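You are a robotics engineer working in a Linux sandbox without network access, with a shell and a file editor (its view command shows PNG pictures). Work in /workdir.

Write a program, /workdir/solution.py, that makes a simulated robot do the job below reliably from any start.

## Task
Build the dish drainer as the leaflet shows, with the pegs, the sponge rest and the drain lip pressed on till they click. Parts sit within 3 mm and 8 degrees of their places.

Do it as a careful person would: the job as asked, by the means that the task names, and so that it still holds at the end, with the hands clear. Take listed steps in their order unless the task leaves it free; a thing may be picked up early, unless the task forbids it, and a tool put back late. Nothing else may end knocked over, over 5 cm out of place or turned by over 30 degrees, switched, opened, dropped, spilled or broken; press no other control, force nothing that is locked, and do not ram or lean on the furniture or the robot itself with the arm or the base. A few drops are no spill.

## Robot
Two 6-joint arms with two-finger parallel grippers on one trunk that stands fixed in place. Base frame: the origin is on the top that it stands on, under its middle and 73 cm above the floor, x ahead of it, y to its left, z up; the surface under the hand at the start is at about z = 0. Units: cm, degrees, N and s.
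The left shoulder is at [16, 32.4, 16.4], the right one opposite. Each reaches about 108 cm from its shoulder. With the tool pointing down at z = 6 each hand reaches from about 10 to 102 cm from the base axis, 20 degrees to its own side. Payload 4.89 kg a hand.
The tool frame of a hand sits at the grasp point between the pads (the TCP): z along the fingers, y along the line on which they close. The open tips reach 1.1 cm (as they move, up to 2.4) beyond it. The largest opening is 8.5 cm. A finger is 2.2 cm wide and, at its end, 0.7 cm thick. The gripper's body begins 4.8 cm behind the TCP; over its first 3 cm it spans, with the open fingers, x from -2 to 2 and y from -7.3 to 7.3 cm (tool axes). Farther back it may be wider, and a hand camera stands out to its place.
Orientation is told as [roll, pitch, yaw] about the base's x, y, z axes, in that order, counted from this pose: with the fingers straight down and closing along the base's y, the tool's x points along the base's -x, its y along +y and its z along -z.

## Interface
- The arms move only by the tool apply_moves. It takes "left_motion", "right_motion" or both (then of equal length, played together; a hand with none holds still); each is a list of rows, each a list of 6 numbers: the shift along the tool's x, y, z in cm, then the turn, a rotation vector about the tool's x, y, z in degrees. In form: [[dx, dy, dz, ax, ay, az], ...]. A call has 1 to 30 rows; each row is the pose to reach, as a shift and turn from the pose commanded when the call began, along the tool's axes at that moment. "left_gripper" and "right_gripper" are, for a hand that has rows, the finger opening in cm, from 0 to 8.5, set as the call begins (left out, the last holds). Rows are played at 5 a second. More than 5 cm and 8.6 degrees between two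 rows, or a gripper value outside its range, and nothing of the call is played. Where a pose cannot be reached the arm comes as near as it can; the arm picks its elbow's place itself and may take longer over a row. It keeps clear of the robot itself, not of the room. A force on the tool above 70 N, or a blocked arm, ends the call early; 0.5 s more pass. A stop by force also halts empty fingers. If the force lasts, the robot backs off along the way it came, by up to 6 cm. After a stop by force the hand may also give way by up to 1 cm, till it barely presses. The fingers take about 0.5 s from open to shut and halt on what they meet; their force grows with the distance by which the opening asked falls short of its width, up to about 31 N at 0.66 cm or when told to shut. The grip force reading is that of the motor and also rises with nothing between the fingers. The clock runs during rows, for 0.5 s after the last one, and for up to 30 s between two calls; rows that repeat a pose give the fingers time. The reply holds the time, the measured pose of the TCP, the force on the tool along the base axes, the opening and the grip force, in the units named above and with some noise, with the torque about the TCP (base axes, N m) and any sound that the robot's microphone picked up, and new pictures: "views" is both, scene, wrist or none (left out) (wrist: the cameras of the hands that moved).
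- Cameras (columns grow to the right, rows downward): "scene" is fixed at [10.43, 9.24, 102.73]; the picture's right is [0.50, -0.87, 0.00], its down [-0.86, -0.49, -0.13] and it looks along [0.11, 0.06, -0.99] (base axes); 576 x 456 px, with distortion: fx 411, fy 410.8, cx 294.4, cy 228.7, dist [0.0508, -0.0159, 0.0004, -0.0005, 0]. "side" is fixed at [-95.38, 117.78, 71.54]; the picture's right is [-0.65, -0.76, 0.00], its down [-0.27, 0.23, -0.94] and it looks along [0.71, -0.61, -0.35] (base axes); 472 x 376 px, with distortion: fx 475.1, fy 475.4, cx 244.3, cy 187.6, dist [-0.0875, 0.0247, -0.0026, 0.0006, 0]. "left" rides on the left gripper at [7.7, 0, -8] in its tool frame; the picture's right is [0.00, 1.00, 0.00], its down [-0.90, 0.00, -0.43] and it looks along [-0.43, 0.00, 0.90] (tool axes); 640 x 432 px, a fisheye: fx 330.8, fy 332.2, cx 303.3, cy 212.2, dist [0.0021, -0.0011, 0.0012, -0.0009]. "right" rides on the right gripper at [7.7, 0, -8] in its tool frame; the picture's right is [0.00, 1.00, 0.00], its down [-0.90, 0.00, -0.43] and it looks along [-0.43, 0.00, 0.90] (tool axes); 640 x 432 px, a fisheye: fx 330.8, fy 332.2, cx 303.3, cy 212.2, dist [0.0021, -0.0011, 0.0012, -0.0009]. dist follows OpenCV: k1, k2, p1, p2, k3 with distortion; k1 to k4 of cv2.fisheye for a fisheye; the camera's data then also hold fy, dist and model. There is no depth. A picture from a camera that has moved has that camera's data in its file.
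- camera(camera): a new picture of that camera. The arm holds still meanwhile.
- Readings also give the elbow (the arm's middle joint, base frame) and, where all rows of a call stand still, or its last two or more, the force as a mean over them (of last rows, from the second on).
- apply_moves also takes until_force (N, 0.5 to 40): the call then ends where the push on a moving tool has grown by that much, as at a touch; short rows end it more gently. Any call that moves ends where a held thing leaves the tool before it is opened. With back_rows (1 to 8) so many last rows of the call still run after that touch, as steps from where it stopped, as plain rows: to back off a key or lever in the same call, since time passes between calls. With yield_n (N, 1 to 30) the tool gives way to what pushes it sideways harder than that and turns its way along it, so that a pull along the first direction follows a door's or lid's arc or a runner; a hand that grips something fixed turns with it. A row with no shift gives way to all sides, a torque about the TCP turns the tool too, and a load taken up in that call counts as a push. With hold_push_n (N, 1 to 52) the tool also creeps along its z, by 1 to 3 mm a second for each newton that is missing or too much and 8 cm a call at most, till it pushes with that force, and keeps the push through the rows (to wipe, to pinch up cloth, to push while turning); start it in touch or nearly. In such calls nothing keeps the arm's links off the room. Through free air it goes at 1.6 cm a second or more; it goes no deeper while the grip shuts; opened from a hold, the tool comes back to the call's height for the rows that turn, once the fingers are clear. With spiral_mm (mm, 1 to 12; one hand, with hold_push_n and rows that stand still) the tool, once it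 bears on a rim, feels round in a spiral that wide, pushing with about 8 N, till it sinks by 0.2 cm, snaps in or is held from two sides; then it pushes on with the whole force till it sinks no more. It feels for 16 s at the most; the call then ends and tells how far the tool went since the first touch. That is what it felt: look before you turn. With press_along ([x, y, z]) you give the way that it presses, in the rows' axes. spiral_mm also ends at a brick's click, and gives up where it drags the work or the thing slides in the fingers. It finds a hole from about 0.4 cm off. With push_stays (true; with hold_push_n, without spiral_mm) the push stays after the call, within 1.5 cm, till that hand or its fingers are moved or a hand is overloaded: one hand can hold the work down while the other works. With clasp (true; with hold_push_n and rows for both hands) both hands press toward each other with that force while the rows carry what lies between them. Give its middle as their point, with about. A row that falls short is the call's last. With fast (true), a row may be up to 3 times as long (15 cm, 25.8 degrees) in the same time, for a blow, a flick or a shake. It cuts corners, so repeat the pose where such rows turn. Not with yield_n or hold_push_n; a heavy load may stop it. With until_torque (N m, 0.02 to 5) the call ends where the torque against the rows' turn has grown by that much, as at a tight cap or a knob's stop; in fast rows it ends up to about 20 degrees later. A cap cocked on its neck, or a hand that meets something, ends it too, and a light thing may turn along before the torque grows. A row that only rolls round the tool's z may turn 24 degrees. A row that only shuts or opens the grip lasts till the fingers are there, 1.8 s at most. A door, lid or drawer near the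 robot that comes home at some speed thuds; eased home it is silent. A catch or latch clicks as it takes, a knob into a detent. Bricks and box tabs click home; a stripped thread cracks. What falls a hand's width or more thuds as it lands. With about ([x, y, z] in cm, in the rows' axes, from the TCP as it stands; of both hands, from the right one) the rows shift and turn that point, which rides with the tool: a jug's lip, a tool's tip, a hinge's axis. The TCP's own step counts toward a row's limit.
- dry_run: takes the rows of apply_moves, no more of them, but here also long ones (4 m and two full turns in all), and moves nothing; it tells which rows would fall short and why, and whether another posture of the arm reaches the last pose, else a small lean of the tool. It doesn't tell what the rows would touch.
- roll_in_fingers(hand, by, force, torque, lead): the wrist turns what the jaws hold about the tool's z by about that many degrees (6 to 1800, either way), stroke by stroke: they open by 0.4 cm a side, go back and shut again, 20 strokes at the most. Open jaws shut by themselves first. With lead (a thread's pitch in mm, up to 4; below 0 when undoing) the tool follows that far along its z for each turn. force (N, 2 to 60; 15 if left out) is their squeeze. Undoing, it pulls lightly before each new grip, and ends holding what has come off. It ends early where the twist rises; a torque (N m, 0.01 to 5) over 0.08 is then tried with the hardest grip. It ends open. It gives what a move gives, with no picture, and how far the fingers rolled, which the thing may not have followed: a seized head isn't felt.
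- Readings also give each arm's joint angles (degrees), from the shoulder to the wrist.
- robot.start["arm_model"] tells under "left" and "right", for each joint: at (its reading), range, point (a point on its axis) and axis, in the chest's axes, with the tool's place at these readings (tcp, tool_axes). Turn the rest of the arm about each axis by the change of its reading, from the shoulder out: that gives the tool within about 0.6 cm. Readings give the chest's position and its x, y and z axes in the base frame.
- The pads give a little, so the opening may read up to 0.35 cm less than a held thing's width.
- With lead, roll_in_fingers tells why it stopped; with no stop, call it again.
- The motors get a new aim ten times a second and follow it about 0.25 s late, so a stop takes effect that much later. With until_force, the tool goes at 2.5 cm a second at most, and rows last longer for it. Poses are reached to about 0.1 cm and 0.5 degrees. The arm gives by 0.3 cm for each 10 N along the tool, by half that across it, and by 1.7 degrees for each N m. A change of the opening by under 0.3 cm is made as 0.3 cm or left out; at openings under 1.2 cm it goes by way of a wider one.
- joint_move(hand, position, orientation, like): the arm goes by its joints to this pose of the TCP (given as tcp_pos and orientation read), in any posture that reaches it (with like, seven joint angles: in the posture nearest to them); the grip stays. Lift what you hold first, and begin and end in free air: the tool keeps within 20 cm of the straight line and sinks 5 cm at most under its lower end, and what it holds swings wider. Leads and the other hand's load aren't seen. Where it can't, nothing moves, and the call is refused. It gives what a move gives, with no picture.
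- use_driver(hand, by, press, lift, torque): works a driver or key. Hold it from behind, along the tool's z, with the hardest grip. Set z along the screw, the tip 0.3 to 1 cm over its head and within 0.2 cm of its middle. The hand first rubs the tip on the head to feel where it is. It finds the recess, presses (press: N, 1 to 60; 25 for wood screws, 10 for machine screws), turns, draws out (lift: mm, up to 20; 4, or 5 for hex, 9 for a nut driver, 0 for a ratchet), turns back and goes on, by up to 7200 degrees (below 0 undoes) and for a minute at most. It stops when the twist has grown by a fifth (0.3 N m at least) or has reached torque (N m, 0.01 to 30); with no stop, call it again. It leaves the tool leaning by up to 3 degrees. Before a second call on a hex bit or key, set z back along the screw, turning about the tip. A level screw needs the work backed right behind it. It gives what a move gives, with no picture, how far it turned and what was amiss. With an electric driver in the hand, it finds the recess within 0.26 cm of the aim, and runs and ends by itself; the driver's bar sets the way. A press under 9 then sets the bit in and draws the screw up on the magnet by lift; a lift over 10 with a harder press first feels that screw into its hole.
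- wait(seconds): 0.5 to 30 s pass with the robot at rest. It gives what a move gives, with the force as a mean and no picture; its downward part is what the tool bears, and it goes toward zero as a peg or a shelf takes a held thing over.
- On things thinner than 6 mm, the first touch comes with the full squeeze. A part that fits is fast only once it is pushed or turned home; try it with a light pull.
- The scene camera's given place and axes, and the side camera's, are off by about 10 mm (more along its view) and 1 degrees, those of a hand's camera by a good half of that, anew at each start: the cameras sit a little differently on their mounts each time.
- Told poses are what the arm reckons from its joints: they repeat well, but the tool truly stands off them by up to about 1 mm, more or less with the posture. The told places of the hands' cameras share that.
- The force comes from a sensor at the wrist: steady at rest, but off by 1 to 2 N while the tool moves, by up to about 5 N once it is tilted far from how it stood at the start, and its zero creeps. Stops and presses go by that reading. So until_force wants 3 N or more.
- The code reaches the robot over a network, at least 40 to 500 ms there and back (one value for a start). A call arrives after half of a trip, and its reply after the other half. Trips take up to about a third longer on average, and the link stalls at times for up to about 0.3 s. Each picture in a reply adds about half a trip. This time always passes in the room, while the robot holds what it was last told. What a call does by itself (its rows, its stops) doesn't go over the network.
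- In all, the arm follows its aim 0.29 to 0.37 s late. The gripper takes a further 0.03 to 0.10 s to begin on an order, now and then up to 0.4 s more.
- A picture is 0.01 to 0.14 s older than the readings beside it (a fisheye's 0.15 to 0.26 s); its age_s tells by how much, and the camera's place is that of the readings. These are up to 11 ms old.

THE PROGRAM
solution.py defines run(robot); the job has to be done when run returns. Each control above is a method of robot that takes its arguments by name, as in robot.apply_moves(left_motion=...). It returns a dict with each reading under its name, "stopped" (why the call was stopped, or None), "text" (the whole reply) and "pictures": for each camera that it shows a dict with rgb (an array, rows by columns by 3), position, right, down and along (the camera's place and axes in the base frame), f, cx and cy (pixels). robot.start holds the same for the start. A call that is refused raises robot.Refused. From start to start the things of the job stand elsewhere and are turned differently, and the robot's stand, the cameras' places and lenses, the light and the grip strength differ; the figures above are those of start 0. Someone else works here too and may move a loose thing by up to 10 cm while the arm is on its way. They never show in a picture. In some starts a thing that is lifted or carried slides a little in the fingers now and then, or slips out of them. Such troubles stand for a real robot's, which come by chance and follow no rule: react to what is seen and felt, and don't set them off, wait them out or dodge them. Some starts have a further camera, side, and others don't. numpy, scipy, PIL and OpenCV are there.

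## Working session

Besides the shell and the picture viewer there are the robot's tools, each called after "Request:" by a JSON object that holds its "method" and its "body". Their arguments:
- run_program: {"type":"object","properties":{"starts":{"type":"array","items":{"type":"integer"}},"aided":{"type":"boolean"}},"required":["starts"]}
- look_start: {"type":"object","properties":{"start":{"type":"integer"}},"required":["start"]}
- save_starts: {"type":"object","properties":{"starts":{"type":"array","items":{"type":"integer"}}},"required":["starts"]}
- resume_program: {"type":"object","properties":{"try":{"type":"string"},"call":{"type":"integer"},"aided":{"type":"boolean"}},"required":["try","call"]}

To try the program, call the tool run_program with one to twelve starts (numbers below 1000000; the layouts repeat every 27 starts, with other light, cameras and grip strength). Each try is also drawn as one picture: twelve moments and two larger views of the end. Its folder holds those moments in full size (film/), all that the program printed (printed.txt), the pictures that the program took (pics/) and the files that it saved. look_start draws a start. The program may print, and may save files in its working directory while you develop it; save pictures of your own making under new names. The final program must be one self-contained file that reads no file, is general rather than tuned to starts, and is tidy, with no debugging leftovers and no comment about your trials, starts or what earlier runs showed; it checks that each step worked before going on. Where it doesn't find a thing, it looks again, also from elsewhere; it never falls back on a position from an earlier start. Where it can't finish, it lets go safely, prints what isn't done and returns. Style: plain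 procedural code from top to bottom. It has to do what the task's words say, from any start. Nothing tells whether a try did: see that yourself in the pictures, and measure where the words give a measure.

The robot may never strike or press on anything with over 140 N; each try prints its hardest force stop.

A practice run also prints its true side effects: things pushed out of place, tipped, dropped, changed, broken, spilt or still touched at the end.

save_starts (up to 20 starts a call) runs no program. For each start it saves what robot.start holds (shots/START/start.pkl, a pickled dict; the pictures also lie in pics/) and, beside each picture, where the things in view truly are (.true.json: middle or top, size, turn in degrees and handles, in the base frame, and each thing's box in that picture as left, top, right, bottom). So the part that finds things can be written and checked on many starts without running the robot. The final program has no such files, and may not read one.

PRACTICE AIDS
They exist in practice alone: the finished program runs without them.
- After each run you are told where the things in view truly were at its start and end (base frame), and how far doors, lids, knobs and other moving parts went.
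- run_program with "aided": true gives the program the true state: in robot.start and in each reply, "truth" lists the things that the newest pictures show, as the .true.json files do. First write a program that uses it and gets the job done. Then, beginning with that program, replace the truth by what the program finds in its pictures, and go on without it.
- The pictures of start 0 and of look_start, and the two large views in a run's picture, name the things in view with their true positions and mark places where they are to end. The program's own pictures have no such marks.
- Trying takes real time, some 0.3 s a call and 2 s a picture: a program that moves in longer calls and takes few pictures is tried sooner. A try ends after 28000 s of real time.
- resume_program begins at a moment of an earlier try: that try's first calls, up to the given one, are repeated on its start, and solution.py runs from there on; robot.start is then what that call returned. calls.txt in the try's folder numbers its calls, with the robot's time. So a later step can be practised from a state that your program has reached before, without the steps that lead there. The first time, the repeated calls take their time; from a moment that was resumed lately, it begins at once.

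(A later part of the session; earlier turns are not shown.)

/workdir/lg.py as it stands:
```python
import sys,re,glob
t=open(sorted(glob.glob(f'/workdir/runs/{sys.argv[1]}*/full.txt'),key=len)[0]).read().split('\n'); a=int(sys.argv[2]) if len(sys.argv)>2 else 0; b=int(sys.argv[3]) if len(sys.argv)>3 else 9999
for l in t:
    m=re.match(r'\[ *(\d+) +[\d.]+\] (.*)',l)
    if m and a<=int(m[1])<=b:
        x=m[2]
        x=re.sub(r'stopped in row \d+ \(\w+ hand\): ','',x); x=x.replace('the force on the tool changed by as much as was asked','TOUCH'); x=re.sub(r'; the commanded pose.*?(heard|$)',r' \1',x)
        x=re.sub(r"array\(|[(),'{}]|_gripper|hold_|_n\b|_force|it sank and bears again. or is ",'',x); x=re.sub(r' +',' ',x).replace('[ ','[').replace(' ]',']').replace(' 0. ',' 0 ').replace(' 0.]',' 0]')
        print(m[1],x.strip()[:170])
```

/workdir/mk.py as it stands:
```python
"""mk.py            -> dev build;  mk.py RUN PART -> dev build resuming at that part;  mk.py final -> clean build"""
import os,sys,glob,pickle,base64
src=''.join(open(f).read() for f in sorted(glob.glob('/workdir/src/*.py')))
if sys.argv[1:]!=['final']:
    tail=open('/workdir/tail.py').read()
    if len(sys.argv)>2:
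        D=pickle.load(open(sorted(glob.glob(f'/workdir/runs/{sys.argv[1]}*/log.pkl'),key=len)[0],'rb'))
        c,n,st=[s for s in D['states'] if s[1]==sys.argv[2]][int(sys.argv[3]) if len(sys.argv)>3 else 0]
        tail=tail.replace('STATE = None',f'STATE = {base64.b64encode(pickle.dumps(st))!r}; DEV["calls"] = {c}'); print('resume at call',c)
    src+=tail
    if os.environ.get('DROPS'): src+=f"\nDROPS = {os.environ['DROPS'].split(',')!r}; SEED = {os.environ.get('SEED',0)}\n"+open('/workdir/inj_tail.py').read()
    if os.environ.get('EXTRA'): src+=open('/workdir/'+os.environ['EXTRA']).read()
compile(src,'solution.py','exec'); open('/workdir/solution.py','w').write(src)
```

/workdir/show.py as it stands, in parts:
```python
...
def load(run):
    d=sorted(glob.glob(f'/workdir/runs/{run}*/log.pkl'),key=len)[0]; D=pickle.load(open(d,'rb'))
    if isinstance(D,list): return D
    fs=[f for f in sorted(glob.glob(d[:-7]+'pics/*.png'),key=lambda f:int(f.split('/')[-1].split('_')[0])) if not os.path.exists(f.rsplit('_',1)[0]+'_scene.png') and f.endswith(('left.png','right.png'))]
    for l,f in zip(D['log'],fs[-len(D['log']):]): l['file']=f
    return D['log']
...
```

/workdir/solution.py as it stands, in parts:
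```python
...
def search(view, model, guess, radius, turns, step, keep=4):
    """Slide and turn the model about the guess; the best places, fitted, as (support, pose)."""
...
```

```bash
cd /workdir && python - <<'E'
import pickle,glob
for r in ['032_start6','032_start2','032_start7']:
    D=pickle.load(open(sorted(glob.glob(f'runs/{r}*/log.pkl'),key=len)[0],'rb'))
    print(r,[(c,n) for c,n,_ in D['states']])
E
python lg.py 032_start6 150 330 | head -90; cat src/g_lost.py
```

```text
032_start6 [(36, 'lip'), (49, 'lip'), (81, 'rest'), (99, 'holder'), (128, 'holder'), (154, 'divider'), (173, 'hoop 1'), (203, 'hoop 2'), (231, 'hoop 3'), (271, 'hoop 3'), (329, 'hoop 3'), (351, 'hoop 3'), (371, 'hoop 3'), (387, 'hoop 4'), (408, 'hoop 3'), (425, 'hoop 3'), (447, 'hoop 3'), (489, 'hoop 3'), (511, 'hoop 3'), (533, 'hoop 3'), (549, 'hoop 3'), (571, 'hoop 3'), (593, 'hoop 3'), (615, 'hoop 3'), (637, 'hoop 3'), (671, 'hoop 3')]
032_start2 [(44, 'lip'), (62, 'rest'), (80, 'holder'), (106, 'divider'), (135, 'divider'), (164, 'divider'), (193, 'divider'), (222, 'divider'), (251, 'divider'), (280, 'divider'), (310, 'divider'), (340, 'divider'), (365, 'divider'), (390, 'divider'), (415, 'divider')]
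032_start7 [(50, 'lip'), (71, 'rest'), (91, 'holder'), (120, 'divider'), (146, 'hoop 1'), (170, 'hoop 2'), (194, 'hoop 3'), (214, 'hoop 4'), (272, 'hoop 4'), (303, 'hoop 4'), (334, 'hoop 4'), (373, 'hoop 4'), (421, 'hoop 4'), (451, 'hoop 4'), (482, 'hoop 4'), (513, 'hoop 4'), (544, 'hoop 4'), (575, 'hoop 4'), (606, 'hoop 4')]
150 locate base True [29.16 2.42 0 -12.67 0] moved [0.01 -0.02 0.05] sup 0.93 139
151 r push: 10 p [42.16 4.41 10.34] F [-1.71 -0.88 8.67] gap 5.59 |
154 locate base True [29.17 2.44 0 -12.72 0] moved [0.01 0.02 -0.05] sup 0.93 169
154 sitting holder 0.53 [0.03 0.05 -0.15 0.05 0.61 -0.29]
154 ===== divider cpu 203
155 pick divider right lean 0 w 0.4 cost 2.0
157 locate stand True [29.08 -19.91 0 68.17 0] moved [0.1 -0.11 -0.87] sup 0.71 122
159 r until: 6 p [29.14 -19.95 11.26] F [-0.14 0.63 0.39] gap 1.92 |
160 locate stand True [29.07 -19.92 0 67.86 0] moved [-0.01 0.01 -0.31] sup 0.72 131
161 r right: 0.0 p [29.14 -19.95 11.26] F [-0.08 0.91 0.37] gap 0.41 |
164 held [0. 0.02 0 0.39 0 0.31] tip [0. -0.06 -0.] sup 0.57 94
164 TRUE-prior tool axes [0.02 -0.06 -0.02] tilt 0 prior tilt 0.2
164 locate base True [29.17 2.44 0 -12.73 0] moved [-0. 0 -0.01] sup 0.94 183
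167 r until: 4 p [42.11 4.56 20.66] F [-0.2 0.4 1.0] gap 0.41 | TOUCH
168 r push: 10 spiral_mm: 3 p [42.19 4.42 13.27] F [-0.28 0.56 4.82] gap 0.41 | held from two sides
169 locate base True [29.15 2.47 0 -12.71 0] moved [-0.03 0.03 0.02] sup 0.93 164
170 r push: 10 p [42.24 4.44 13.25] F [-0.91 -0.9 9.51] gap 0.41 |
173 locate base True [29.15 2.43 0 -12.74 0] moved [0.01 -0.04 -0.03] sup 0.92 178
173 sitting divider 0.74 [0. 0 0. -0. 0.05 -0.]
173 ===== hoop 1 cpu 204
175 pick hoop 1 left lean 0 w 0.6 cost 1.7
178 locate pack True [31.75 26.83 0 -104.09 0] moved [0.07 0.1 -0.21] sup 0.66 490
180 l until: 6 p [24.37 34.27 10.19] F [-0.22 0.07 1.32] gap 2.09 |
181 locate pack True [31.73 26.83 0 -104.15 0] moved [0.01 -0.02 -0.06] sup 0.53 400
182 l left: 0.0 p [24.37 34.27 10.2] F [-0.42 0.04 1.67] gap 0.55 |
186 held [-0. 0.02 0 -0.01 0 -0.04] tip [0. 0.02 0] sup 0.67 57
186 TRUE-prior tool axes [0.06 0.04 -0.02] tilt 0 prior tilt 0.2
186 locate base True [29.21 2.4 0 -12.69 0] moved [0.06 -0.02 0.05] sup 0.91 187
189 l until: 3.5 p [26.07 4.63 10.42] F [0.1 0.4 1.6] gap 0.55 | TOUCH
190 locate base True [29.18 2.43 0 -12.7 0] moved [-0.04 0.02 -0.01] sup 0.88 168
191 l push: 10 p [26.12 4.62 10.41] F [-0.1 1.84 8.25] gap 0.55 |
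193 sitting hoop 1 0.63 [-0.04 -0. 0 -0. 3.06 0.12]
195 l left: 0.0 p [25.89 4.71 9.89] F [-0.31 -0.12 1.24] gap 0.55 |
197 sitting hoop 1 0.64 [-0.07 0 0. -0. 3.56 -0.02]
199 l left: 0.0 p [26.0 4.66 10.29] F [-0.66 -0.19 1.07] gap 0.55 |
201 sitting hoop 1 0.59 [0.02 -0. -0. 0 -0.64 -0.09]
203 locate base True [29.2 2.41 0 -12.73 0] moved [0.02 -0.02 -0.03] sup 0.90 185
203 sitting hoop 1 0.69 [-0.03 -0. -0. 0 -0.14 -0.36]
203 ===== hoop 2 cpu 209
204 pick hoop 2 left lean 0 w 0.6 cost 1.8
206 locate pack True [31.75 26.83 0 -104.03 0] moved [-0.01 0.02 0.12] sup 0.68 428
208 l until: 6 p [23.47 30.76 10.19] F [-0.35 -0.39 0.97] gap 2.09 |
209 locate pack True [31.73 26.84 0 -104.06 0] moved [-0. -0.02 -0.03] sup 0.60 366
210 l left: 0.0 p [23.48 30.75 10.19] F [-0.6 0.16 0.99] gap 0.55 |
214 held [0. 0.02 0 0. -0. 0.08] tip [-0. 0.02 0] sup 0.70 56
214 TRUE-prior tool axes [0.03 0.02 -0.02] tilt 0 prior tilt 0.4
214 locate base True [29.18 2.39 0 -12.63 0] moved [-0.01 -0.02 0.1] sup 0.88 179
217 l until: 3.5 p [22.72 5.31 10.36] F [0.0 0.2 1.2] gap 0.55 | TOUCH
218 locate base True [29.19 2.4 0 -12.65 0] moved [0.01 0.01 -0.02] sup 0.84 159
219 l push: 10 p [22.77 5.3 10.35] F [-0.03 1.87 8.25] gap 0.55 |
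221 sitting hoop 2 0.65 [-0.01 0 -0. -0.01 2.57 -0.21]
223 l left: 0.0 p [22.61 5.48 9.98] F [-0.4 -0.02 1.25] gap 0.55 |
225 sitting hoop 2 0.72 [-0.07 -0. 0 0.01 4.54 0.08]
227 l left: 0.0 p [22.68 5.28 10.27] F [-0.63 0.07 0.75] gap 0.55 |
229 sitting hoop 2 0.59 [-0.03 -0. -0. 0 0.08 0.07]
231 locate base True [29.21 2.4 0 -12.65 0] moved [0.01 0.01 -0.01] sup 0.91 181
231 sitting hoop 2 0.67 [-0.02 -0. -0. -0. -0.17 -0.16]
231 ===== hoop 3 cpu 212
232 pick hoop 3 left lean 10 w 0.6 cost 2.2
234 locate pack True [31.77 26.88 0 -104.12 0] moved [-0.05 0.03 -0.05] sup 0.60 238
236 l until: 6 p [22.83 27.22 10.15] F [-1.09 0.62 1.57] gap 2.09 |
237 locate pack True [31.77 26.86 0 -104.15 0] moved [0.02 0 -0.04] sup 0.50 175
238 l left: 0.0 p [22.83 27.22 10.15] F [-1.5 0.36 1.67] gap 0.55 |
241 l left: 3.1 p [20.5 12.98 23.18] F [-0.6 1.1 0.2] gap 3.07 | heard thud
241 TROUBLE hoop 3 in insert INJECTED drop at [20.94 16.78 17.7]
241 >> recover cpu 214
242 >> find_fallen cpu 214
249 locate base True [29.19 2.39 0 -12.8 0] moved [-0.01 -0.01 -0.15] sup 0.87 161
249 sitting hoop 3 0.15 [0.01 -0. 0 0. -0.97 -0.03]
249 locate base True [29.17 2.39 0 -12.77 0] moved [-0.02 -0.01 0.03] sup 0.90 173
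249 sitting hoop 3 0.08 [-0.02 0 0. -0. 3.01 0.06]
249 locate base True [29.15 2.41 0 -12.78 0] moved [-0.02 0.02 -0.01] sup 0.87 149
249 sitting hoop 3 0.16 [-0.01 -0. 0 0. 0.75 0.02]
257 locate pack True [31.79 26.84 0 -104.1 0] moved [0.02 0.03 0.05] sup 0.61 421
257 sitting hoop 3 0.15 [0.01 0 0. -0. -0.59 0.02]
257 locate pack True [31.76 26.85 0 -104.06 0] moved [-0. -0.04 0.04] sup 0.60 397
257 sitting hoop 3 0.11 [0.02 -0. -0. -0. -1.31 -0.09]
257 locate pack True [31.76 26.86 0 -104.19 0] moved [-0.01 0 -0.13] sup 0.64 398
257 sitting hoop 3 0.07 [-0.01 -0. 0 0. 0.68 0.02]
265 hunt hoop 3 [20.94 16.78 0] 0.69 [3.56 21.29 0.07 -113.56 88.33] mid [6.36 24.74 0.2] true [[6.3 24.8 0.3] 90]
271 hunt hoop 3 [6.27 24.62 0] 0.66 [3.5 21.32 0.09 -128.65 87.86] mid [6.31 24.77 0.25] true [[6.3 24.8 0.3] 90]
271 ===== hoop 3 cpu 237
271 >> take_lying STEP cpu 237
273 pick hoop 3 right lean 0 w 0.6 cost 2.6
275 locate hoop 3 True [3.5 21.48 0.09 -128.56 87.86] moved [-0. -0.1 0] sup 0.50 85
277 r until: 6 p [9.31 21.93 2.56] F [-0.03 0.77 0.6] gap 2.11 |
278 locate hoop 3 True [3.5 21.27 0.09 -130.49 87.86] moved [0.01 0.13 -0.07] sup 0.45 72
279 r right: 0.0 p [9.3 21.93 2.57] F [-0.16 0.56 0.81] gap 0.55 |
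280 >> hand_over cpu 239
286 study [0.06 0.12 0.27 0.8 1.48 -0.13] true-mid [[-0.01 -0.16 0.14] 27] tilt 26.2


# ---------------------------------------------------------------- seeing whether a part is in place, and finding one that is not

# How far a part in its seat may be off, along and about its own axes.
IN_SEAT = dict.fromkeys(("lip", "rest", "holder", "peg"), (0.1, 0.1, 0.3, 2, 2, 1))
IN_SEAT.update(dict.fromkeys(("hoop", "divider"), (0.05, 0.02, 0.02, 0.1, 2, 0.3)))
COLOURS = {"peg": "teal", "holder": "teal", "lip": "orange", "rest": "pale", "divider": "pale"}
BLOCKS = ("base", "pack", "stand")
# The grid on which a lost part is sought, and the directions of the lines through its points.
CELL, SIDE, PAD, LEVELS = 0.5, 84, 13, 10
DIRECTIONS = np.array([frame(turn=Z * yaw)[:3, :3] @ frame(turn=Y * tip)[:3, 2]
                       for tip, span, step in ((0, 1, 1), (22, 360, 60), (45, 360, 30), (68, 360, 20), (90, 180, 12))
                       for yaw in range(0, span, step)])


def patch_of(kind):
    points = SHAPES[kind]["edges"][:, :3]
    return points[points[:, 2] > (10.1 if kind == "peg" else -1)]


def clearness(views, kind, pose):
    """How clearly the views show a part in this pose, by its edges and its colour."""
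    fit = support(views, SHAPES[kind], pose)[0]
    if kind not in COLOURS:
        return fit
    return fit * min(1, 2 * max(colour_shares(view, COLOURS[kind], [moved(pose, patch_of(kind))])[0] for view in views))


def sitting(job, name, view):
    """How clearly the picture shows the part in its seat, and its pose there, counted from the seat."""
    view, seat, kind = veiled(job, view, name), place_of(job, name), kind_of(name)
    poses = [refine([view], SHAPES[kind], seat @ frame(turn=Y * lean), IN_SEAT[kind], (8, 5, 3, 2), seat)
             for lean in (np.arange(-4.5, 4.6, 1.5) if kind == "hoop" else [0])]
    return best_of((clearness([view], kind, pose), inverse(seat) @ pose) for pose in poses)


def seen_in_place(job, name, views):
    """The part's pose, counted from its seat, if one of the views shows it there; else None."""
    fit, pose = best_of(sitting(job, name, view) for view in views if locate(job, carrier_of(job, name), view))
    return pose if fit > 0.42 else None


def cover(view, job, names):
    """A mask of what these things cover in the picture."""
    mask = np.zeros(view["image"].shape[:2], np.float32)
    for name in names:
        pixels = project(view, moved(place_of(job, name), patch_of(kind_of(name))))
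        if in_picture(view, pixels).any():
            cv2.fillConvexPoly(mask, cv2.convexHull(pixels.round().astype(np.int32)), 1)
    return cv2.dilate(mask, np.ones((7, 7)))


def unexplained(job, view, name):
    """The view without the leaflet's print and without the known things' edges (kept under "known") and colours."""
    field, known = edge_field(view, 0), np.zeros_like(edge_field(view, 0))
    for other in located(job):
        model, place = SHAPES[kind_of(other)], place_of(job, other)
        if other in BLOCKS:
            model = shape([model["edges"]] + [box_edges(*solid) for solid in BULK[other]], model["solids"])
        _, pixels, normals, _ = outline(veiled(job, view, other), model, place)
        for pixel, along, direction in zip(pixels, normals[:, ::-1] * (1, -1) * blur_for(view, place[:3, 3], 0.5), doubled(normals)):
            cv2.line(known, *np.round([pixel - along, pixel + along]).astype(int).tolist(), direction.tolist(), 5)
    new = (field * known).sum(2, keepdims=True) < 0.6 * np.linalg.norm(field, axis=2, keepdims=True)
    blind = cover(view, job, {"leaflet"} & set(located(job)))
    alike = cover(view, job, [other for other in located(job) if COLOURS.get(kind_of(other), 0) == COLOURS.get(kind_of(name))])
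    cache = {0: field * new, "tints": tints(view) * (1 - np.maximum(blind, alike))[..., None]}
    telling = 1 - 0.25 * cover(view, job, ["base"] * (COLOURS.get(kind_of(name)) == "pale"))
    return dict(veiled(job, view, name), known=known, blind=blind, telling=telling, cache=cache)


def novelty(views, model, pose):
    """The share of the model's visible edge points that do not run along an edge of a known thing."""
    likes = [np.zeros(1)]
    for view in views:
        _, pixels, normals, _ = outline(view, model, pose)
        likes.append((view["known"][tuple(pixels.round().astype(int).T[::-1])] * doubled(normals)).sum(1))
    return (np.concatenate(likes) < 0.6).mean()


def evidence(views, grid, colour):
    """For each of the DIRECTIONS: how well a line through each grid point follows the pictures' edges; and that colour's share."""
    forms, tinted, seeing = 0, 0, 0
    for view in views:
        pixels, seen = project(view, grid), unhidden(view, grid)
        rates = np.stack([project(view, grid + 0.05 * axis) - pixels for axis in (X, Y, Z)], -1)
        rates /= np.linalg.norm(rates, axis=(-1, -2), keepdims=True)
        values = sample(edge_field(view, blur_for(view, grid.mean((0, 1)), 0.3)), pixels)
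        cosine, sine = np.moveaxis(values, -1, 0) * seen / np.hypot(np.linalg.norm(values, axis=-1), 0.4)
        field = np.moveaxis([[-cosine, -sine], [-sine, cosine]], (0, 1), (-2, -1))
        forms = forms + 2 * rates.swapaxes(-1, -2) @ field @ rates / len(views)
        tinted = tinted + seen * (sample(cv2.blur(coloured(view, colour) * view["telling"], (5, 5)), pixels) if colour else 1)
        seeing = seeing + seen
    lines = (DIRECTIONS[:, None] * DIRECTIONS[..., None]).reshape(-1, 9).astype(np.float32) @ forms.reshape(-1, 9).T.astype(np.float32)
    return lines, ((tinted / np.maximum(seeing, 2)) ** 3).ravel().astype(np.float32)


def attitudes(kind):
    """All the ways in which a part can lie, coarsely, with its middle over the origin and its lowest point at z = 0."""
    model = SHAPES[kind]
    for tip, yaw in product(range(0, 181, 15), range(0, 360, 12)):
        for spin in np.arange(0, 360 / len(FITS[kind][2]), 15 / (np.sin(np.radians(tip)) + 1e-3)):
            pose = frame(turn=Z * yaw) @ frame(turn=Y * tip) @ frame(turn=Z * spin)
            yield frame(-moved(pose, model["middle"]) * (1, 1, 0) - Z * moved(pose, model["edges"][:, :3])[:, 2].min()) @ pose


def heights_over(things, edges, poses):
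    """How far these edge points of a part, in each of the poses, are above the table or outside the things."""
    points = carried_along(np.array(poses), edges[:, :3])
    return np.minimum(points[..., 2], box_gaps(points.reshape(-1, 1, 3), 0, things).reshape(points.shape[:2])) - np.abs(edges[:, 9])


def plausibility(job, kind, blocks, pose):
    """1 if a part could lie in this pose; less if it would topple, and less again if it is sunk into the table, a wall or a block."""
    model, (room, *known) = SHAPES[kind], obstacles(job)
    points = moved(pose, model["edges"][:, :3])
    solid, any_thing = (heights_over(things, model["edges"], [pose])[0] for things in (blocks + [room], known))
    feet = points[any_thing < 0.45, :2].astype(np.float32)
    margin = 0.3 if kind == "hoop" and 10 < tilt_of(pose) < 170 else -1
    stable = len(feet) and cv2.pointPolygonTest(cv2.convexHull(feet), moved(pose, model["middle"])[:2].tolist(), True) > margin
    return (1 if stable else 0.7) * (1 if (solid < -0.45).mean() < 0.15 and points[:, 2].min() > -0.45 else 0.6)


def mouth_shows(views, pose):
    """Whether the holder's end that is uneven in its light is the one that this pose takes for its mouth."""
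    x, y = np.meshgrid(*[np.arange(-2, 2.1, 0.25)] * 2)
    total = 0
    for view, (z, outward) in product(views, ((8.48, 1), (0, -1))):
        face = moved(pose, np.dstack([x, y, np.full_like(x, z)]))
        facing = outward * unit(moved(inverse(pose), view["camera"][:3, 3]) - z * Z)[2]
        seen = unhidden(view, face)
        if facing > 0.12 and seen.mean() > 0.6:
            total += facing * outward * (np.log(sample(view["image"], project(view, face)).mean(2)[seen] + 5).std() - 0.1)
    return total >= 0


def candidates(views, kind, spot):
    """Poses near that spot in which a part would follow the pictures' edges best, all unlike each other; the first three upright."""
    model, patch, eye = SHAPES[kind], patch_of(kind), np.mean([view["camera"][:3, 3] for view in views], 0) - spot
    z, y, x = np.mgrid[:LEVELS + 2 * PAD, :SIDE, :SIDE] * CELL
    grid = np.stack([x + spot[0] - SIDE * CELL / 2, y + spot[1] - SIDE * CELL / 2, z + 0.25], -1).reshape(-1, SIDE, 3)
    (lines, colours), stride, margin = evidence(views, grid, COLOURS.get(kind)), (1, SIDE, SIDE * SIDE), PAD * (1 + SIDE)
    inner = (np.abs(grid - spot)[..., :2].max(-1) < (SIDE / 2 - PAD) * CELL).ravel()[:LEVELS * SIDE * SIDE]
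    edges, tints = RANDOM.permutation(model["edges"])[:120], (patch.mean(0) + RANDOM.permutation(patch)[:6]) / 2
    found = []
    for pose in attitudes(kind):
        shown = edges[~blocked(edges[:, :3], moved(inverse(pose), eye), model["solids"] * (kind != "hoop"))][:48]
        starts = (moved(pose, np.r_[shown[:, :3], tints]) / CELL).round().astype(int) @ stride + margin
        scores = np.zeros(len(inner), np.float32)
        for start, direction in zip(starts, np.abs(shown[:, 3:6] @ pose[:3, :3].T @ DIRECTIONS.T).argmax(1)):
            scores += lines[direction, start:start + len(inner)]
        scores *= 0.3 + sum(colours[start:start + len(inner)] for start in starts[len(shown):]) / len(tints)
        scores = np.roll(scores, margin) * inner
        found.append((scores.max() / max(len(shown), 32), frame(grid.reshape(-1, 3)[scores.argmax()]) @ pose))
    chosen = []
    for count, most_tilt in ((3, 1), (12, 181)):
        for _, pose in sorted(found, key=lambda item: -item[0]):
            points = moved(pose, edges[:, :3])
            if len(chosen) < count and tilt_of(pose) < most_tilt and all(
                    cKDTree(moved(other, model["edges"][:, :3])).query(points)[0].mean() > 0.6 for other in chosen):
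                chosen.append(pose)
    return chosen


def hunt(job, name, views, spot, hints):
    """The best match for a part that lies anyhow near that spot, or about as hinted, as (merit, pose)."""
    kind, model, views = kind_of(name), SHAPES[kind_of(name)], [unexplained(job, view, name) for view in views]
    blocks = [(place_of(job, block), SHAPES[block]["solids"]) for block in BLOCKS if block in located(job)]

    def weight(poses):
        sunk = -heights_over(blocks, model["edges"][::len(model["edges"]) // 24], poses)
        return 0.08 * carried_along(poses, model["middle"][None])[:, 0, 2] + 2 * np.clip(sunk, 0, 0.5).mean(1)

    def judged(start):
        pose = settle(views, model, start, burden=weight)
        merit = clearness(views, kind, pose) * min(1, 1.2 * novelty(views, model, pose)) * plausibility(job, kind, blocks, pose)
        merit *= 0.6 if kind == "holder" and not mouth_shows(views, pose) else 1
        return (merit - 0.3) * np.sqrt(support(views, model, pose)[1]), (merit, pose)

    fitted = [judged(pose) for pose in hints + candidates(views, kind, spot)]
    turns = [180 * X, 180 * Y, 180 * Z] + [90 * X, -90 * X] * (kind in ("hoop", "holder"))
    for _, (merit, pose) in sorted(fitted, key=lambda item: -item[0])[:2]:
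        fitted += [judged(pose @ frame(model["middle"], turn) @ frame(-model["middle"])) for turn in turns if merit > 0.24]
    return best_of(fitted)[1]


def find_fallen(job, name, spot, near):
    """Look for a lost part: in its seat and its slot if these are close by, then ever farther round that point, till two looks agree."""
    middle, near = SHAPES[kind_of(name)]["middle"], near * (1, 1, 0)
    for thing in [{"on": "base", "pose": level(*spot)}] + [dict(home) for key, home in HOMES.items() if key == name]:
        job["things"][name] = thing
        point = moved(place_of(job, name), middle)
        if np.linalg.norm((point - near)[:2]) < 16 and seen_in_place(job, name, look_around(job, point, 24, (-60, 0, 60))) is not None:
            return
    job["things"][name] = {"on": None, "pose": None}
    tiles = sorted(np.array(list(product((11, 30, 49), range(-57, 58, 19), [0])), float), key=lambda tile: np.linalg.norm(tile - near))
    for rolls, tile in product(((-70, 0, 70), (-35, 35, 110)), [near] + tiles[:15]):
        hints = []
        for distance, needed, enough in ((32, 0.28, 1), (25, 0.38, 0.55), (22, 0.44, 0.44), (27, 0.55, 0.55)):
            views = look_around(job, tile, distance, rolls)
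            merit, pose = hunt(job, name, views, tile, hints) if len(views) > 1 else (0, None)
            if merit < needed:
                break
            if merit > enough and np.linalg.norm(moved(pose, middle) - moved(hints[0], middle)) < 0.8:
                job["things"][name]["pose"] = pose
                return
            tile, hints = moved(pose, middle) * (1, 1, 0), [pose]
    raise Lost(f"the {name} is nowhere to be seen")
```

```bash
cd /workdir && DROPS="hoop 4,peg 2" SEED=1 python mk.py 032_start6 "hoop 3" 1 && tail -30 solution.py
```

```text
resume at call 271
_begin = begin
def begin(robot):
    if STATE:
        job = pickle.loads(base64.b64decode(STATE)); job.update(robot=robot, last=robot.start); job.setdefault("slid", set()); globals()["take_stock"] = lambda job: None
    else: job = _begin(robot)
    DEV["job"] = job; return job
_run = run
def run(robot):
    try: _run(Counting(robot)); verdict(DEV["job"])
    except Exception: print(traceback.format_exc()[-700:])
    finally:
        P("END cpu %.0f" % time.process_time())
        open("full.txt", "w").write("\n".join(DEV["lines"])); print("\n".join([l[:130] for l in DEV["lines"] if "TROUBLE" in l or "END" in l or "STEP" in l or "blocked" in l][-18:]))
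        pickle.dump({"log": DEV["log"], "states": DEV["states"]}, open("log.pkl", "wb"))

DROPS = ['hoop 4', 'peg 2']; SEED = 1

# ---- fault injection: open the fingers during a carry
_carry = carry
def carry(job, place):
    name = job["held"]["name"]; DEV.setdefault("dropped", set())
    key = int(abs(DEV["job"]["robot"].start["left_tcp_pos"][0]) * 100 + abs(DEV["job"]["robot"].start["right_tcp_pos"][1]) * 100)
    if name in DROPS and name not in DEV["dropped"] and "spot" in job["held"]:
        DEV["dropped"].add(name); hand = job["held"]["hand"]; rng = np.random.default_rng(key + len(DEV["dropped"]) + SEED)
        way = way_to(job, hand, place @ inverse(job["held"]["pose"]), tool_pose(job, other_hand(hand)))
        k = rng.integers(1, max(2, len(way) - 4)); play(job, hand, way[:k]); held = job["held"]
        job["last"] = job["robot"].apply_moves(**{hand + "_motion": rows_for(job, hand, way[k:k + 3]), hand + "_gripper": min(held["open"] + 1, 8.5)})
        job["held"], job["missed at"] = None, moved(way[k] @ held["pose"], SHAPES[kind_of(name)]["middle"])
        raise Trouble("INJECTED drop at %s" % job["missed at"])
    return _carry(job, place)
```

Request:
{"method": "resume_program", "body": {"try": "032_start6", "call": 271, "aided": true}}

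```text
start 6: the program ran to its end; ended at 1775 s after 306 calls; force stops 0; side effects: none; picture: runs/033_start6/film.png
truly, at the start (base frame, cm): drainer base middle [29.1, 2.7, 1.5], turned -13.0 degrees; plate hoop middle [24.3, 34.3, 4.8], turned -104.0 degrees; plate hoop middle [23.5, 30.8, 4.8], turned -104.0 degrees; plate hoop middle [22.6, 27.3, 4.8], turned -104.0 degrees; plate hoop middle [21.7, 23.8, 4.8], turned -104.0 degrees; cutlery holder middle [40.6, -19.9, 4.3], turned 128.0 degrees; cutlery divider middle [29.1, -20.0, 5.4], turned -112.0 degrees; bottle peg middle [33.1, 32.1, 6.3], turned 76.0 degrees; bottle peg middle [32.2, 28.6, 6.3], turned 76.0 degrees; bottle peg middle [31.3, 25.1, 6.3], turned 76.0 degrees; bottle peg middle [30.4, 21.6, 6.3], turned 76.0 degrees; sponge rest middle [33.7, -33.1, 1.4], turned 86.0 degrees; drain lip middle [24.7, -36.6, 0.8], turned 79.0 degrees; drainer leaflet middle [60.4, 5.9, 13.3], turned -88.0 degrees; packing block middle [25.5, 28.4, 1.6], turned -104.0 degrees; slotted block middle [29.1, -20.0, 1.2], turned -112.0 degrees
truly, at the end (base frame, cm): drainer base middle [29.2, 2.4, 1.5], turned -13.0 degrees; plate hoop middle [26.0, 4.6, 5.0], turned 167.0 degrees; plate hoop middle [22.7, 5.4, 5.0], turned 167.0 degrees; plate hoop middle [19.4, 6.1, 5.0], turned -13.0 degrees; plate hoop middle [16.1, 6.9, 5.0], turned -12.0 degrees; cutlery holder middle [42.2, 4.4, 6.3], turned 168.0 degrees; cutlery divider middle [42.1, 4.3, 7.4], turned -12.0 degrees; bottle peg middle [34.0, -2.8, 6.5], turned -13.0 degrees; bottle peg middle [35.9, 5.6, 6.5], turned 27.0 degrees; bottle peg middle [28.6, -1.6, 6.5], turned -13.0 degrees; bottle peg middle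 [30.6, 6.7, 6.5], turned 18.0 degrees; sponge rest middle [40.1, -4.7, 3.4], turned 168.0 degrees; drain lip middle [18.7, -4.7, 2.8], turned -13.0 degrees
The dish drainer is built.
[271  844.9]   >> take_lying STEP cpu 1
[280  868.4] TROUBLE hoop 3 in pick the grip on the hoop 3 failed
[292  910.1]   >> take_lying STEP cpu 23
[300  939.2] TROUBLE hoop 3 in follow the hoop 3 slipped out of the fingers
[316 1001.2]   >> take_lying STEP cpu 49
[370 1148.3] TROUBLE hoop 4 in insert INJECTED drop at [20.33 19.62 17.7 ]
[403 1268.2]   >> take_lying STEP cpu 79
[473 1460.5] TROUBLE peg 2 in insert INJECTED drop at [32.23 28.65 22.16]
[492 1525.5]   >> take_lying STEP cpu 106
[577 1774.0] END mm li2 re1 ho1 di1 ho1 ho1 ho0 ho1 pe1 pe0 pe1 pe0
[577 1774.0] END cpu 127
```

```bash
cd /workdir && python mk.py final && cp solution.py final_v10.py && python - <<'E'
import ast,re
src=open('solution.py').read(); t=ast.parse(src)
names=[n.id for n in ast.walk(t) if isinstance(n,ast.Name) and isinstance(n.ctx,ast.Load)]
from collections import Counter
c=Counter(names)
for n in t.body:
    if isinstance(n,(ast.FunctionDef,ast.ClassDef)) and c[n.name]==0: print('unused def',n.name)
    if isinstance(n,ast.Assign):
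        for x in ast.walk(n.targets[0]):
            if isinstance(x,ast.Name) and c[x.id]==0: print('unused const',x.id)
    if isinstance(n,(ast.Import,ast.ImportFrom)):
        for a in n.names:
            if c[(a.asname or a.name).split('.')[0]]==0: print('unused import',a.name)
for f in t.body:
    if isinstance(f,ast.FunctionDef):
        st={x.id for x in ast.walk(f) if isinstance(x,ast.Name) and isinstance(x.ctx,ast.Store)}|{a.arg for a in f.args.args}
        ld={x.id for x in ast.walk(f) if isinstance(x,ast.Name) and isinstance(x.ctx,ast.Load)}
        u=st-ld-{'_'}
        if u: print(f.name,'unused',u)
import builtins,symtable
glob={n.name for n in t.body if isinstance(n,(ast.FunctionDef,ast.ClassDef))}
top=symtable.symtable(src,'s','exec'); G={s.get_name() for s in top.get_symbols() if s.is_assigned() or s.is_imported()}|set(dir(builtins))
def walk(s):
    for y in s.get_symbols():
        if y.is_global() and y.get_name() not in G: print('undefined',s.get_name(),y.get_name())
    for k in s.get_children(): walk(k)
walk(top)
print(len(src.splitlines()), max(map(len,src.splitlines())))
print([l for l in src.splitlines() if re.search(r'open\(|truth|pickle|print\(|TODO|debug|start \d|trial',l)])
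E
cat src/a_geom.py
```

```text
unused def run
tip_in unused {'force'}
2008 163
['        print("The dish drainer is built.")', '        print(f"Stopped, as {error}. Not fitted: {\', \'.join(left) or \'nothing\'}.")']
from contextlib import suppress
from itertools import islice, product

import cv2
import numpy as np
from scipy.optimize import least_squares
from scipy.spatial import cKDTree
from scipy.spatial.transform import Rotation

X, Y, Z = np.eye(3)
HANDS = ("left", "right")
RANDOM = np.random.default_rng(0)


# ---------------------------------------------------------------- frames

def frame(position=(0, 0, 0), turn=(0, 0, 0)):
    """4x4 frame from a position and a rotation vector in degrees."""
    result = np.eye(4)
    result[:3, :3] = Rotation.from_rotvec(turn, degrees=True).as_matrix()
    result[:3, 3] = position
    return result


def level(x, y, z, yaw=0.0):
    return frame((x, y, z), Z * yaw)


def inverse(pose):
    return np.linalg.inv(pose)


def moved(pose, points):
    return np.asarray(points, float) @ pose[:3, :3].T + pose[:3, 3]


def carried_along(poses, points):
    return points[:, :3] @ poses[:, :3, :3].transpose(0, 2, 1) + poses[:, None, :3, 3]


def as_row(pose):
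    return np.r_[pose[:3, 3], Rotation.from_matrix(pose[:3, :3]).as_rotvec(degrees=True)]


def distance_between(pose, other):
    """How far apart two poses are, in cm; eight degrees count as one."""
    row = as_row(inverse(pose) @ other)
    return np.linalg.norm(row[:3]) + np.linalg.norm(row[3:]) / 8


def yaw_of(pose):
    return np.degrees(np.arctan2(pose[1, 0], pose[0, 0]))


def tilt_of(pose):
    return np.degrees(np.arccos(np.clip(pose[2, 2], -1, 1)))


def unit(vectors):
    return vectors / (np.linalg.norm(vectors, axis=-1, keepdims=True) + 1e-12)


def wrapped(angle):
    return (angle + 180) % 360 - 180


DOWN = frame(turn=Y * 180)


# ---------------------------------------------------------------- shapes
# An edge is a set of rows: point, tangent, outward normal (zero: seen from all sides), wire radius.

def line(start, end, facing=(0, 0, 0), radius=0.0, step=0.35):
    start, end = np.array(start, float), np.array(end, float)
    count = max(1, round(np.linalg.norm(end - start) / step))
    points = start + np.outer((np.arange(count) + 0.5) / count, end - start)
    return np.c_[points, np.tile(np.r_[unit(end - start), facing, radius], (count, 1))]


def rod(start, end, radius, step=0.35):
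    return np.r_[line(start, end, radius=radius, step=step), line(start, end, radius=-radius, step=step)]


def ring(x, y, z, radius, outward=0, count=12):
    angles = (np.arange(count) + 0.5) * 2 * np.pi / count
    out = np.c_[np.cos(angles), np.sin(angles), np.zeros(count)]
    return np.c_[(x, y, z) + radius * out, np.cross(Z, out), outward * out, np.zeros(count)]


def rim(x, y, z, half_x, half_y, corner=0.15, step=0.35):
    sides = []
    for sign in (1, -1):
        sides.append(line((x - half_x + corner, y + sign * half_y, z), (x + half_x - corner, y + sign * half_y, z), step=step))
        sides.append(line((x + sign * half_x, y - half_y + corner, z), (x + sign * half_x, y + half_y - corner, z), step=step))
    return np.concatenate(sides)


def posts(half_x, half_y, low, high):
    return np.concatenate([line((x, y, low), (x, y, high)) for x in (half_x, -half_x) for y in (half_y, -half_y)])


def box(x, y, half_x, half_y, low, high):
    return np.array([(x - half_x, y - half_y, low), (x + half_x, y + half_y, high)], float)


def box_edges(low, high):
    (x, y, _), (half_x, half_y, _) = (low + high) / 2, (high - low) / 2
    upright = posts(half_x, half_y, low[2], high[2]) + np.r_[x, y, np.zeros(8)]
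    return np.r_[upright, rim(x, y, low[2], half_x, half_y), rim(x, y, high[2], half_x, half_y)]


def shape(edges, solids=()):
    edges = np.concatenate(edges)
    return {"edges": edges, "solids": list(solids), "middle": (edges[:, :3].min(0) + edges[:, :3].max(0)) / 2}


# ---------------------------------------------------------------- cameras

def make_view(picture, tool, mount):
    """A hand camera's picture, with the frames of the tool and the camera."""
    return {"image": cv2.GaussianBlur(picture["rgb"].astype(np.float32), (0, 0), 0.7),
            "tool": tool, "camera": tool @ mount, "hidden": [], "cache": {},
            "focal": np.array([picture["f"], picture["fy"]]),
            "centre": np.array([picture["cx"], picture["cy"]]), "dist": picture["dist"]}


def project(view, points):
    local = (points - view["camera"][:3, 3]) @ view["camera"][:3, :3]
    off_axis = np.hypot(local[..., 0], local[..., 1]) + 1e-9
    angle = np.arctan2(off_axis, local[..., 2])
    bent = angle * np.polyval(np.r_[view["dist"][3::-1], 1], np.minimum(angle, 1.3) ** 2)
    return local[..., :2] * (bent / off_axis)[..., None] * view["focal"] + view["centre"]


def sample(image, pixels):
    pixels = pixels.astype(np.float32)
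    return cv2.remap(image, pixels[..., 0], pixels[..., 1], cv2.INTER_LINEAR)


def in_picture(view, pixels, margin=4):
    height, width = view["image"].shape[:2]
    inside = (pixels > margin).all(-1) & (pixels < (width - margin, height - margin)).all(-1)
    return inside & (np.linalg.norm(pixels - view["centre"], axis=-1) < 345)


def blocked(points, eye, solids):
    """Which points are hidden from the eye by the boxes."""
    result = np.zeros(points.shape[:-1], bool)
    ray = eye - points + 1e-9
    for low, high in solids:
        a, b = (low + 0.04 - points) / ray, (high - 0.04 - points) / ray
        enter, leave = np.minimum(a, b).max(-1), np.maximum(a, b).min(-1)
        result |= (enter < leave) & (leave > 0) & (enter < 1)
    return result


def unhidden(view, points):
    pixels = project(view, points)
    seen = in_picture(view, pixels)
    if "blind" in view:
        seen &= sample(view["blind"], pixels).reshape(seen.shape) < 0.5
    for pose, solids in view["hidden"]:
        back = inverse(pose)
        seen &= ~blocked(moved(back, points), moved(back, view["camera"][:3, 3]), solids)
    return seen


def outline(view, model, pose):
    """The model's edge points that the view shows, with their pixels and the normals there."""
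    edges = model["edges"]
    eye = moved(inverse(pose), view["camera"][:3, 3])
    sight = unit(eye - edges[:, :3])
    across = np.cross(edges[:, 3:6], sight)
    points = edges[:, :3] + edges[:, 9:] * unit(across)
    seen = ((edges[:, 6:9] * sight).sum(1) >= 0) & (np.linalg.norm(across, axis=1) > model.get("end on", 0.2))
    seen &= ~blocked(points, eye, model["solids"]) & unhidden(view, moved(pose, points))
    pixels = project(view, moved(pose, points[seen]))
    along = unit(project(view, moved(pose, points[seen] + 0.02 * edges[seen, 3:6])) - pixels)
    return points[seen], pixels, along[:, ::-1] * (1, -1), np.flatnonzero(seen)


def match_edges(view, model, pose, reach):
    """For each visible model point the nearest clear edge in the picture, within reach pixels."""
    points, pixels, normals, index = outline(view, model, pose)
    if not len(points):
        return points, normals, np.zeros(0), np.zeros(0), index
    steps = np.arange(-reach - 1, reach + 1.01, 0.5)
    grid = pixels[:, None] + normals[:, None] * steps[:, None]
    along = normals[:, None, ::-1] * (1, -1)
    profile = sum(sample(view["image"], grid + side * along) for side in (-1.5, 0, 1.5)) / 3
    slope = np.linalg.norm(profile[:, 2:] - profile[:, :-2], axis=-1) / (profile.mean((1, 2))[:, None] + 25)
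    peaks = (slope[:, 1:-1] >= slope[:, :-2]) & (slope[:, 1:-1] >= slope[:, 2:])
    merit = peaks * np.sqrt(slope[:, 1:-1]) * np.exp(-0.6 * (steps[2:-2] / reach) ** 2)
    best, each = merit.argmax(1) + 1, np.arange(len(points))
    before, top, after = (slope[each, best + k] for k in (-1, 0, 1))
    offset = steps[best + 1] + 0.25 * np.clip((before - after) / (before - 2 * top + after - 1e-9), -1, 1)
    weight = np.clip((top - 0.02) / 0.08, 0, 1) * (merit.max(1) > 0)
    return points, normals, (pixels * normals).sum(1) + offset, weight, index


def misfit(view, matches, pose):
    points, normals, targets = matches[:3]
    return (project(view, moved(pose, points)) * normals).sum(1) - targets
```

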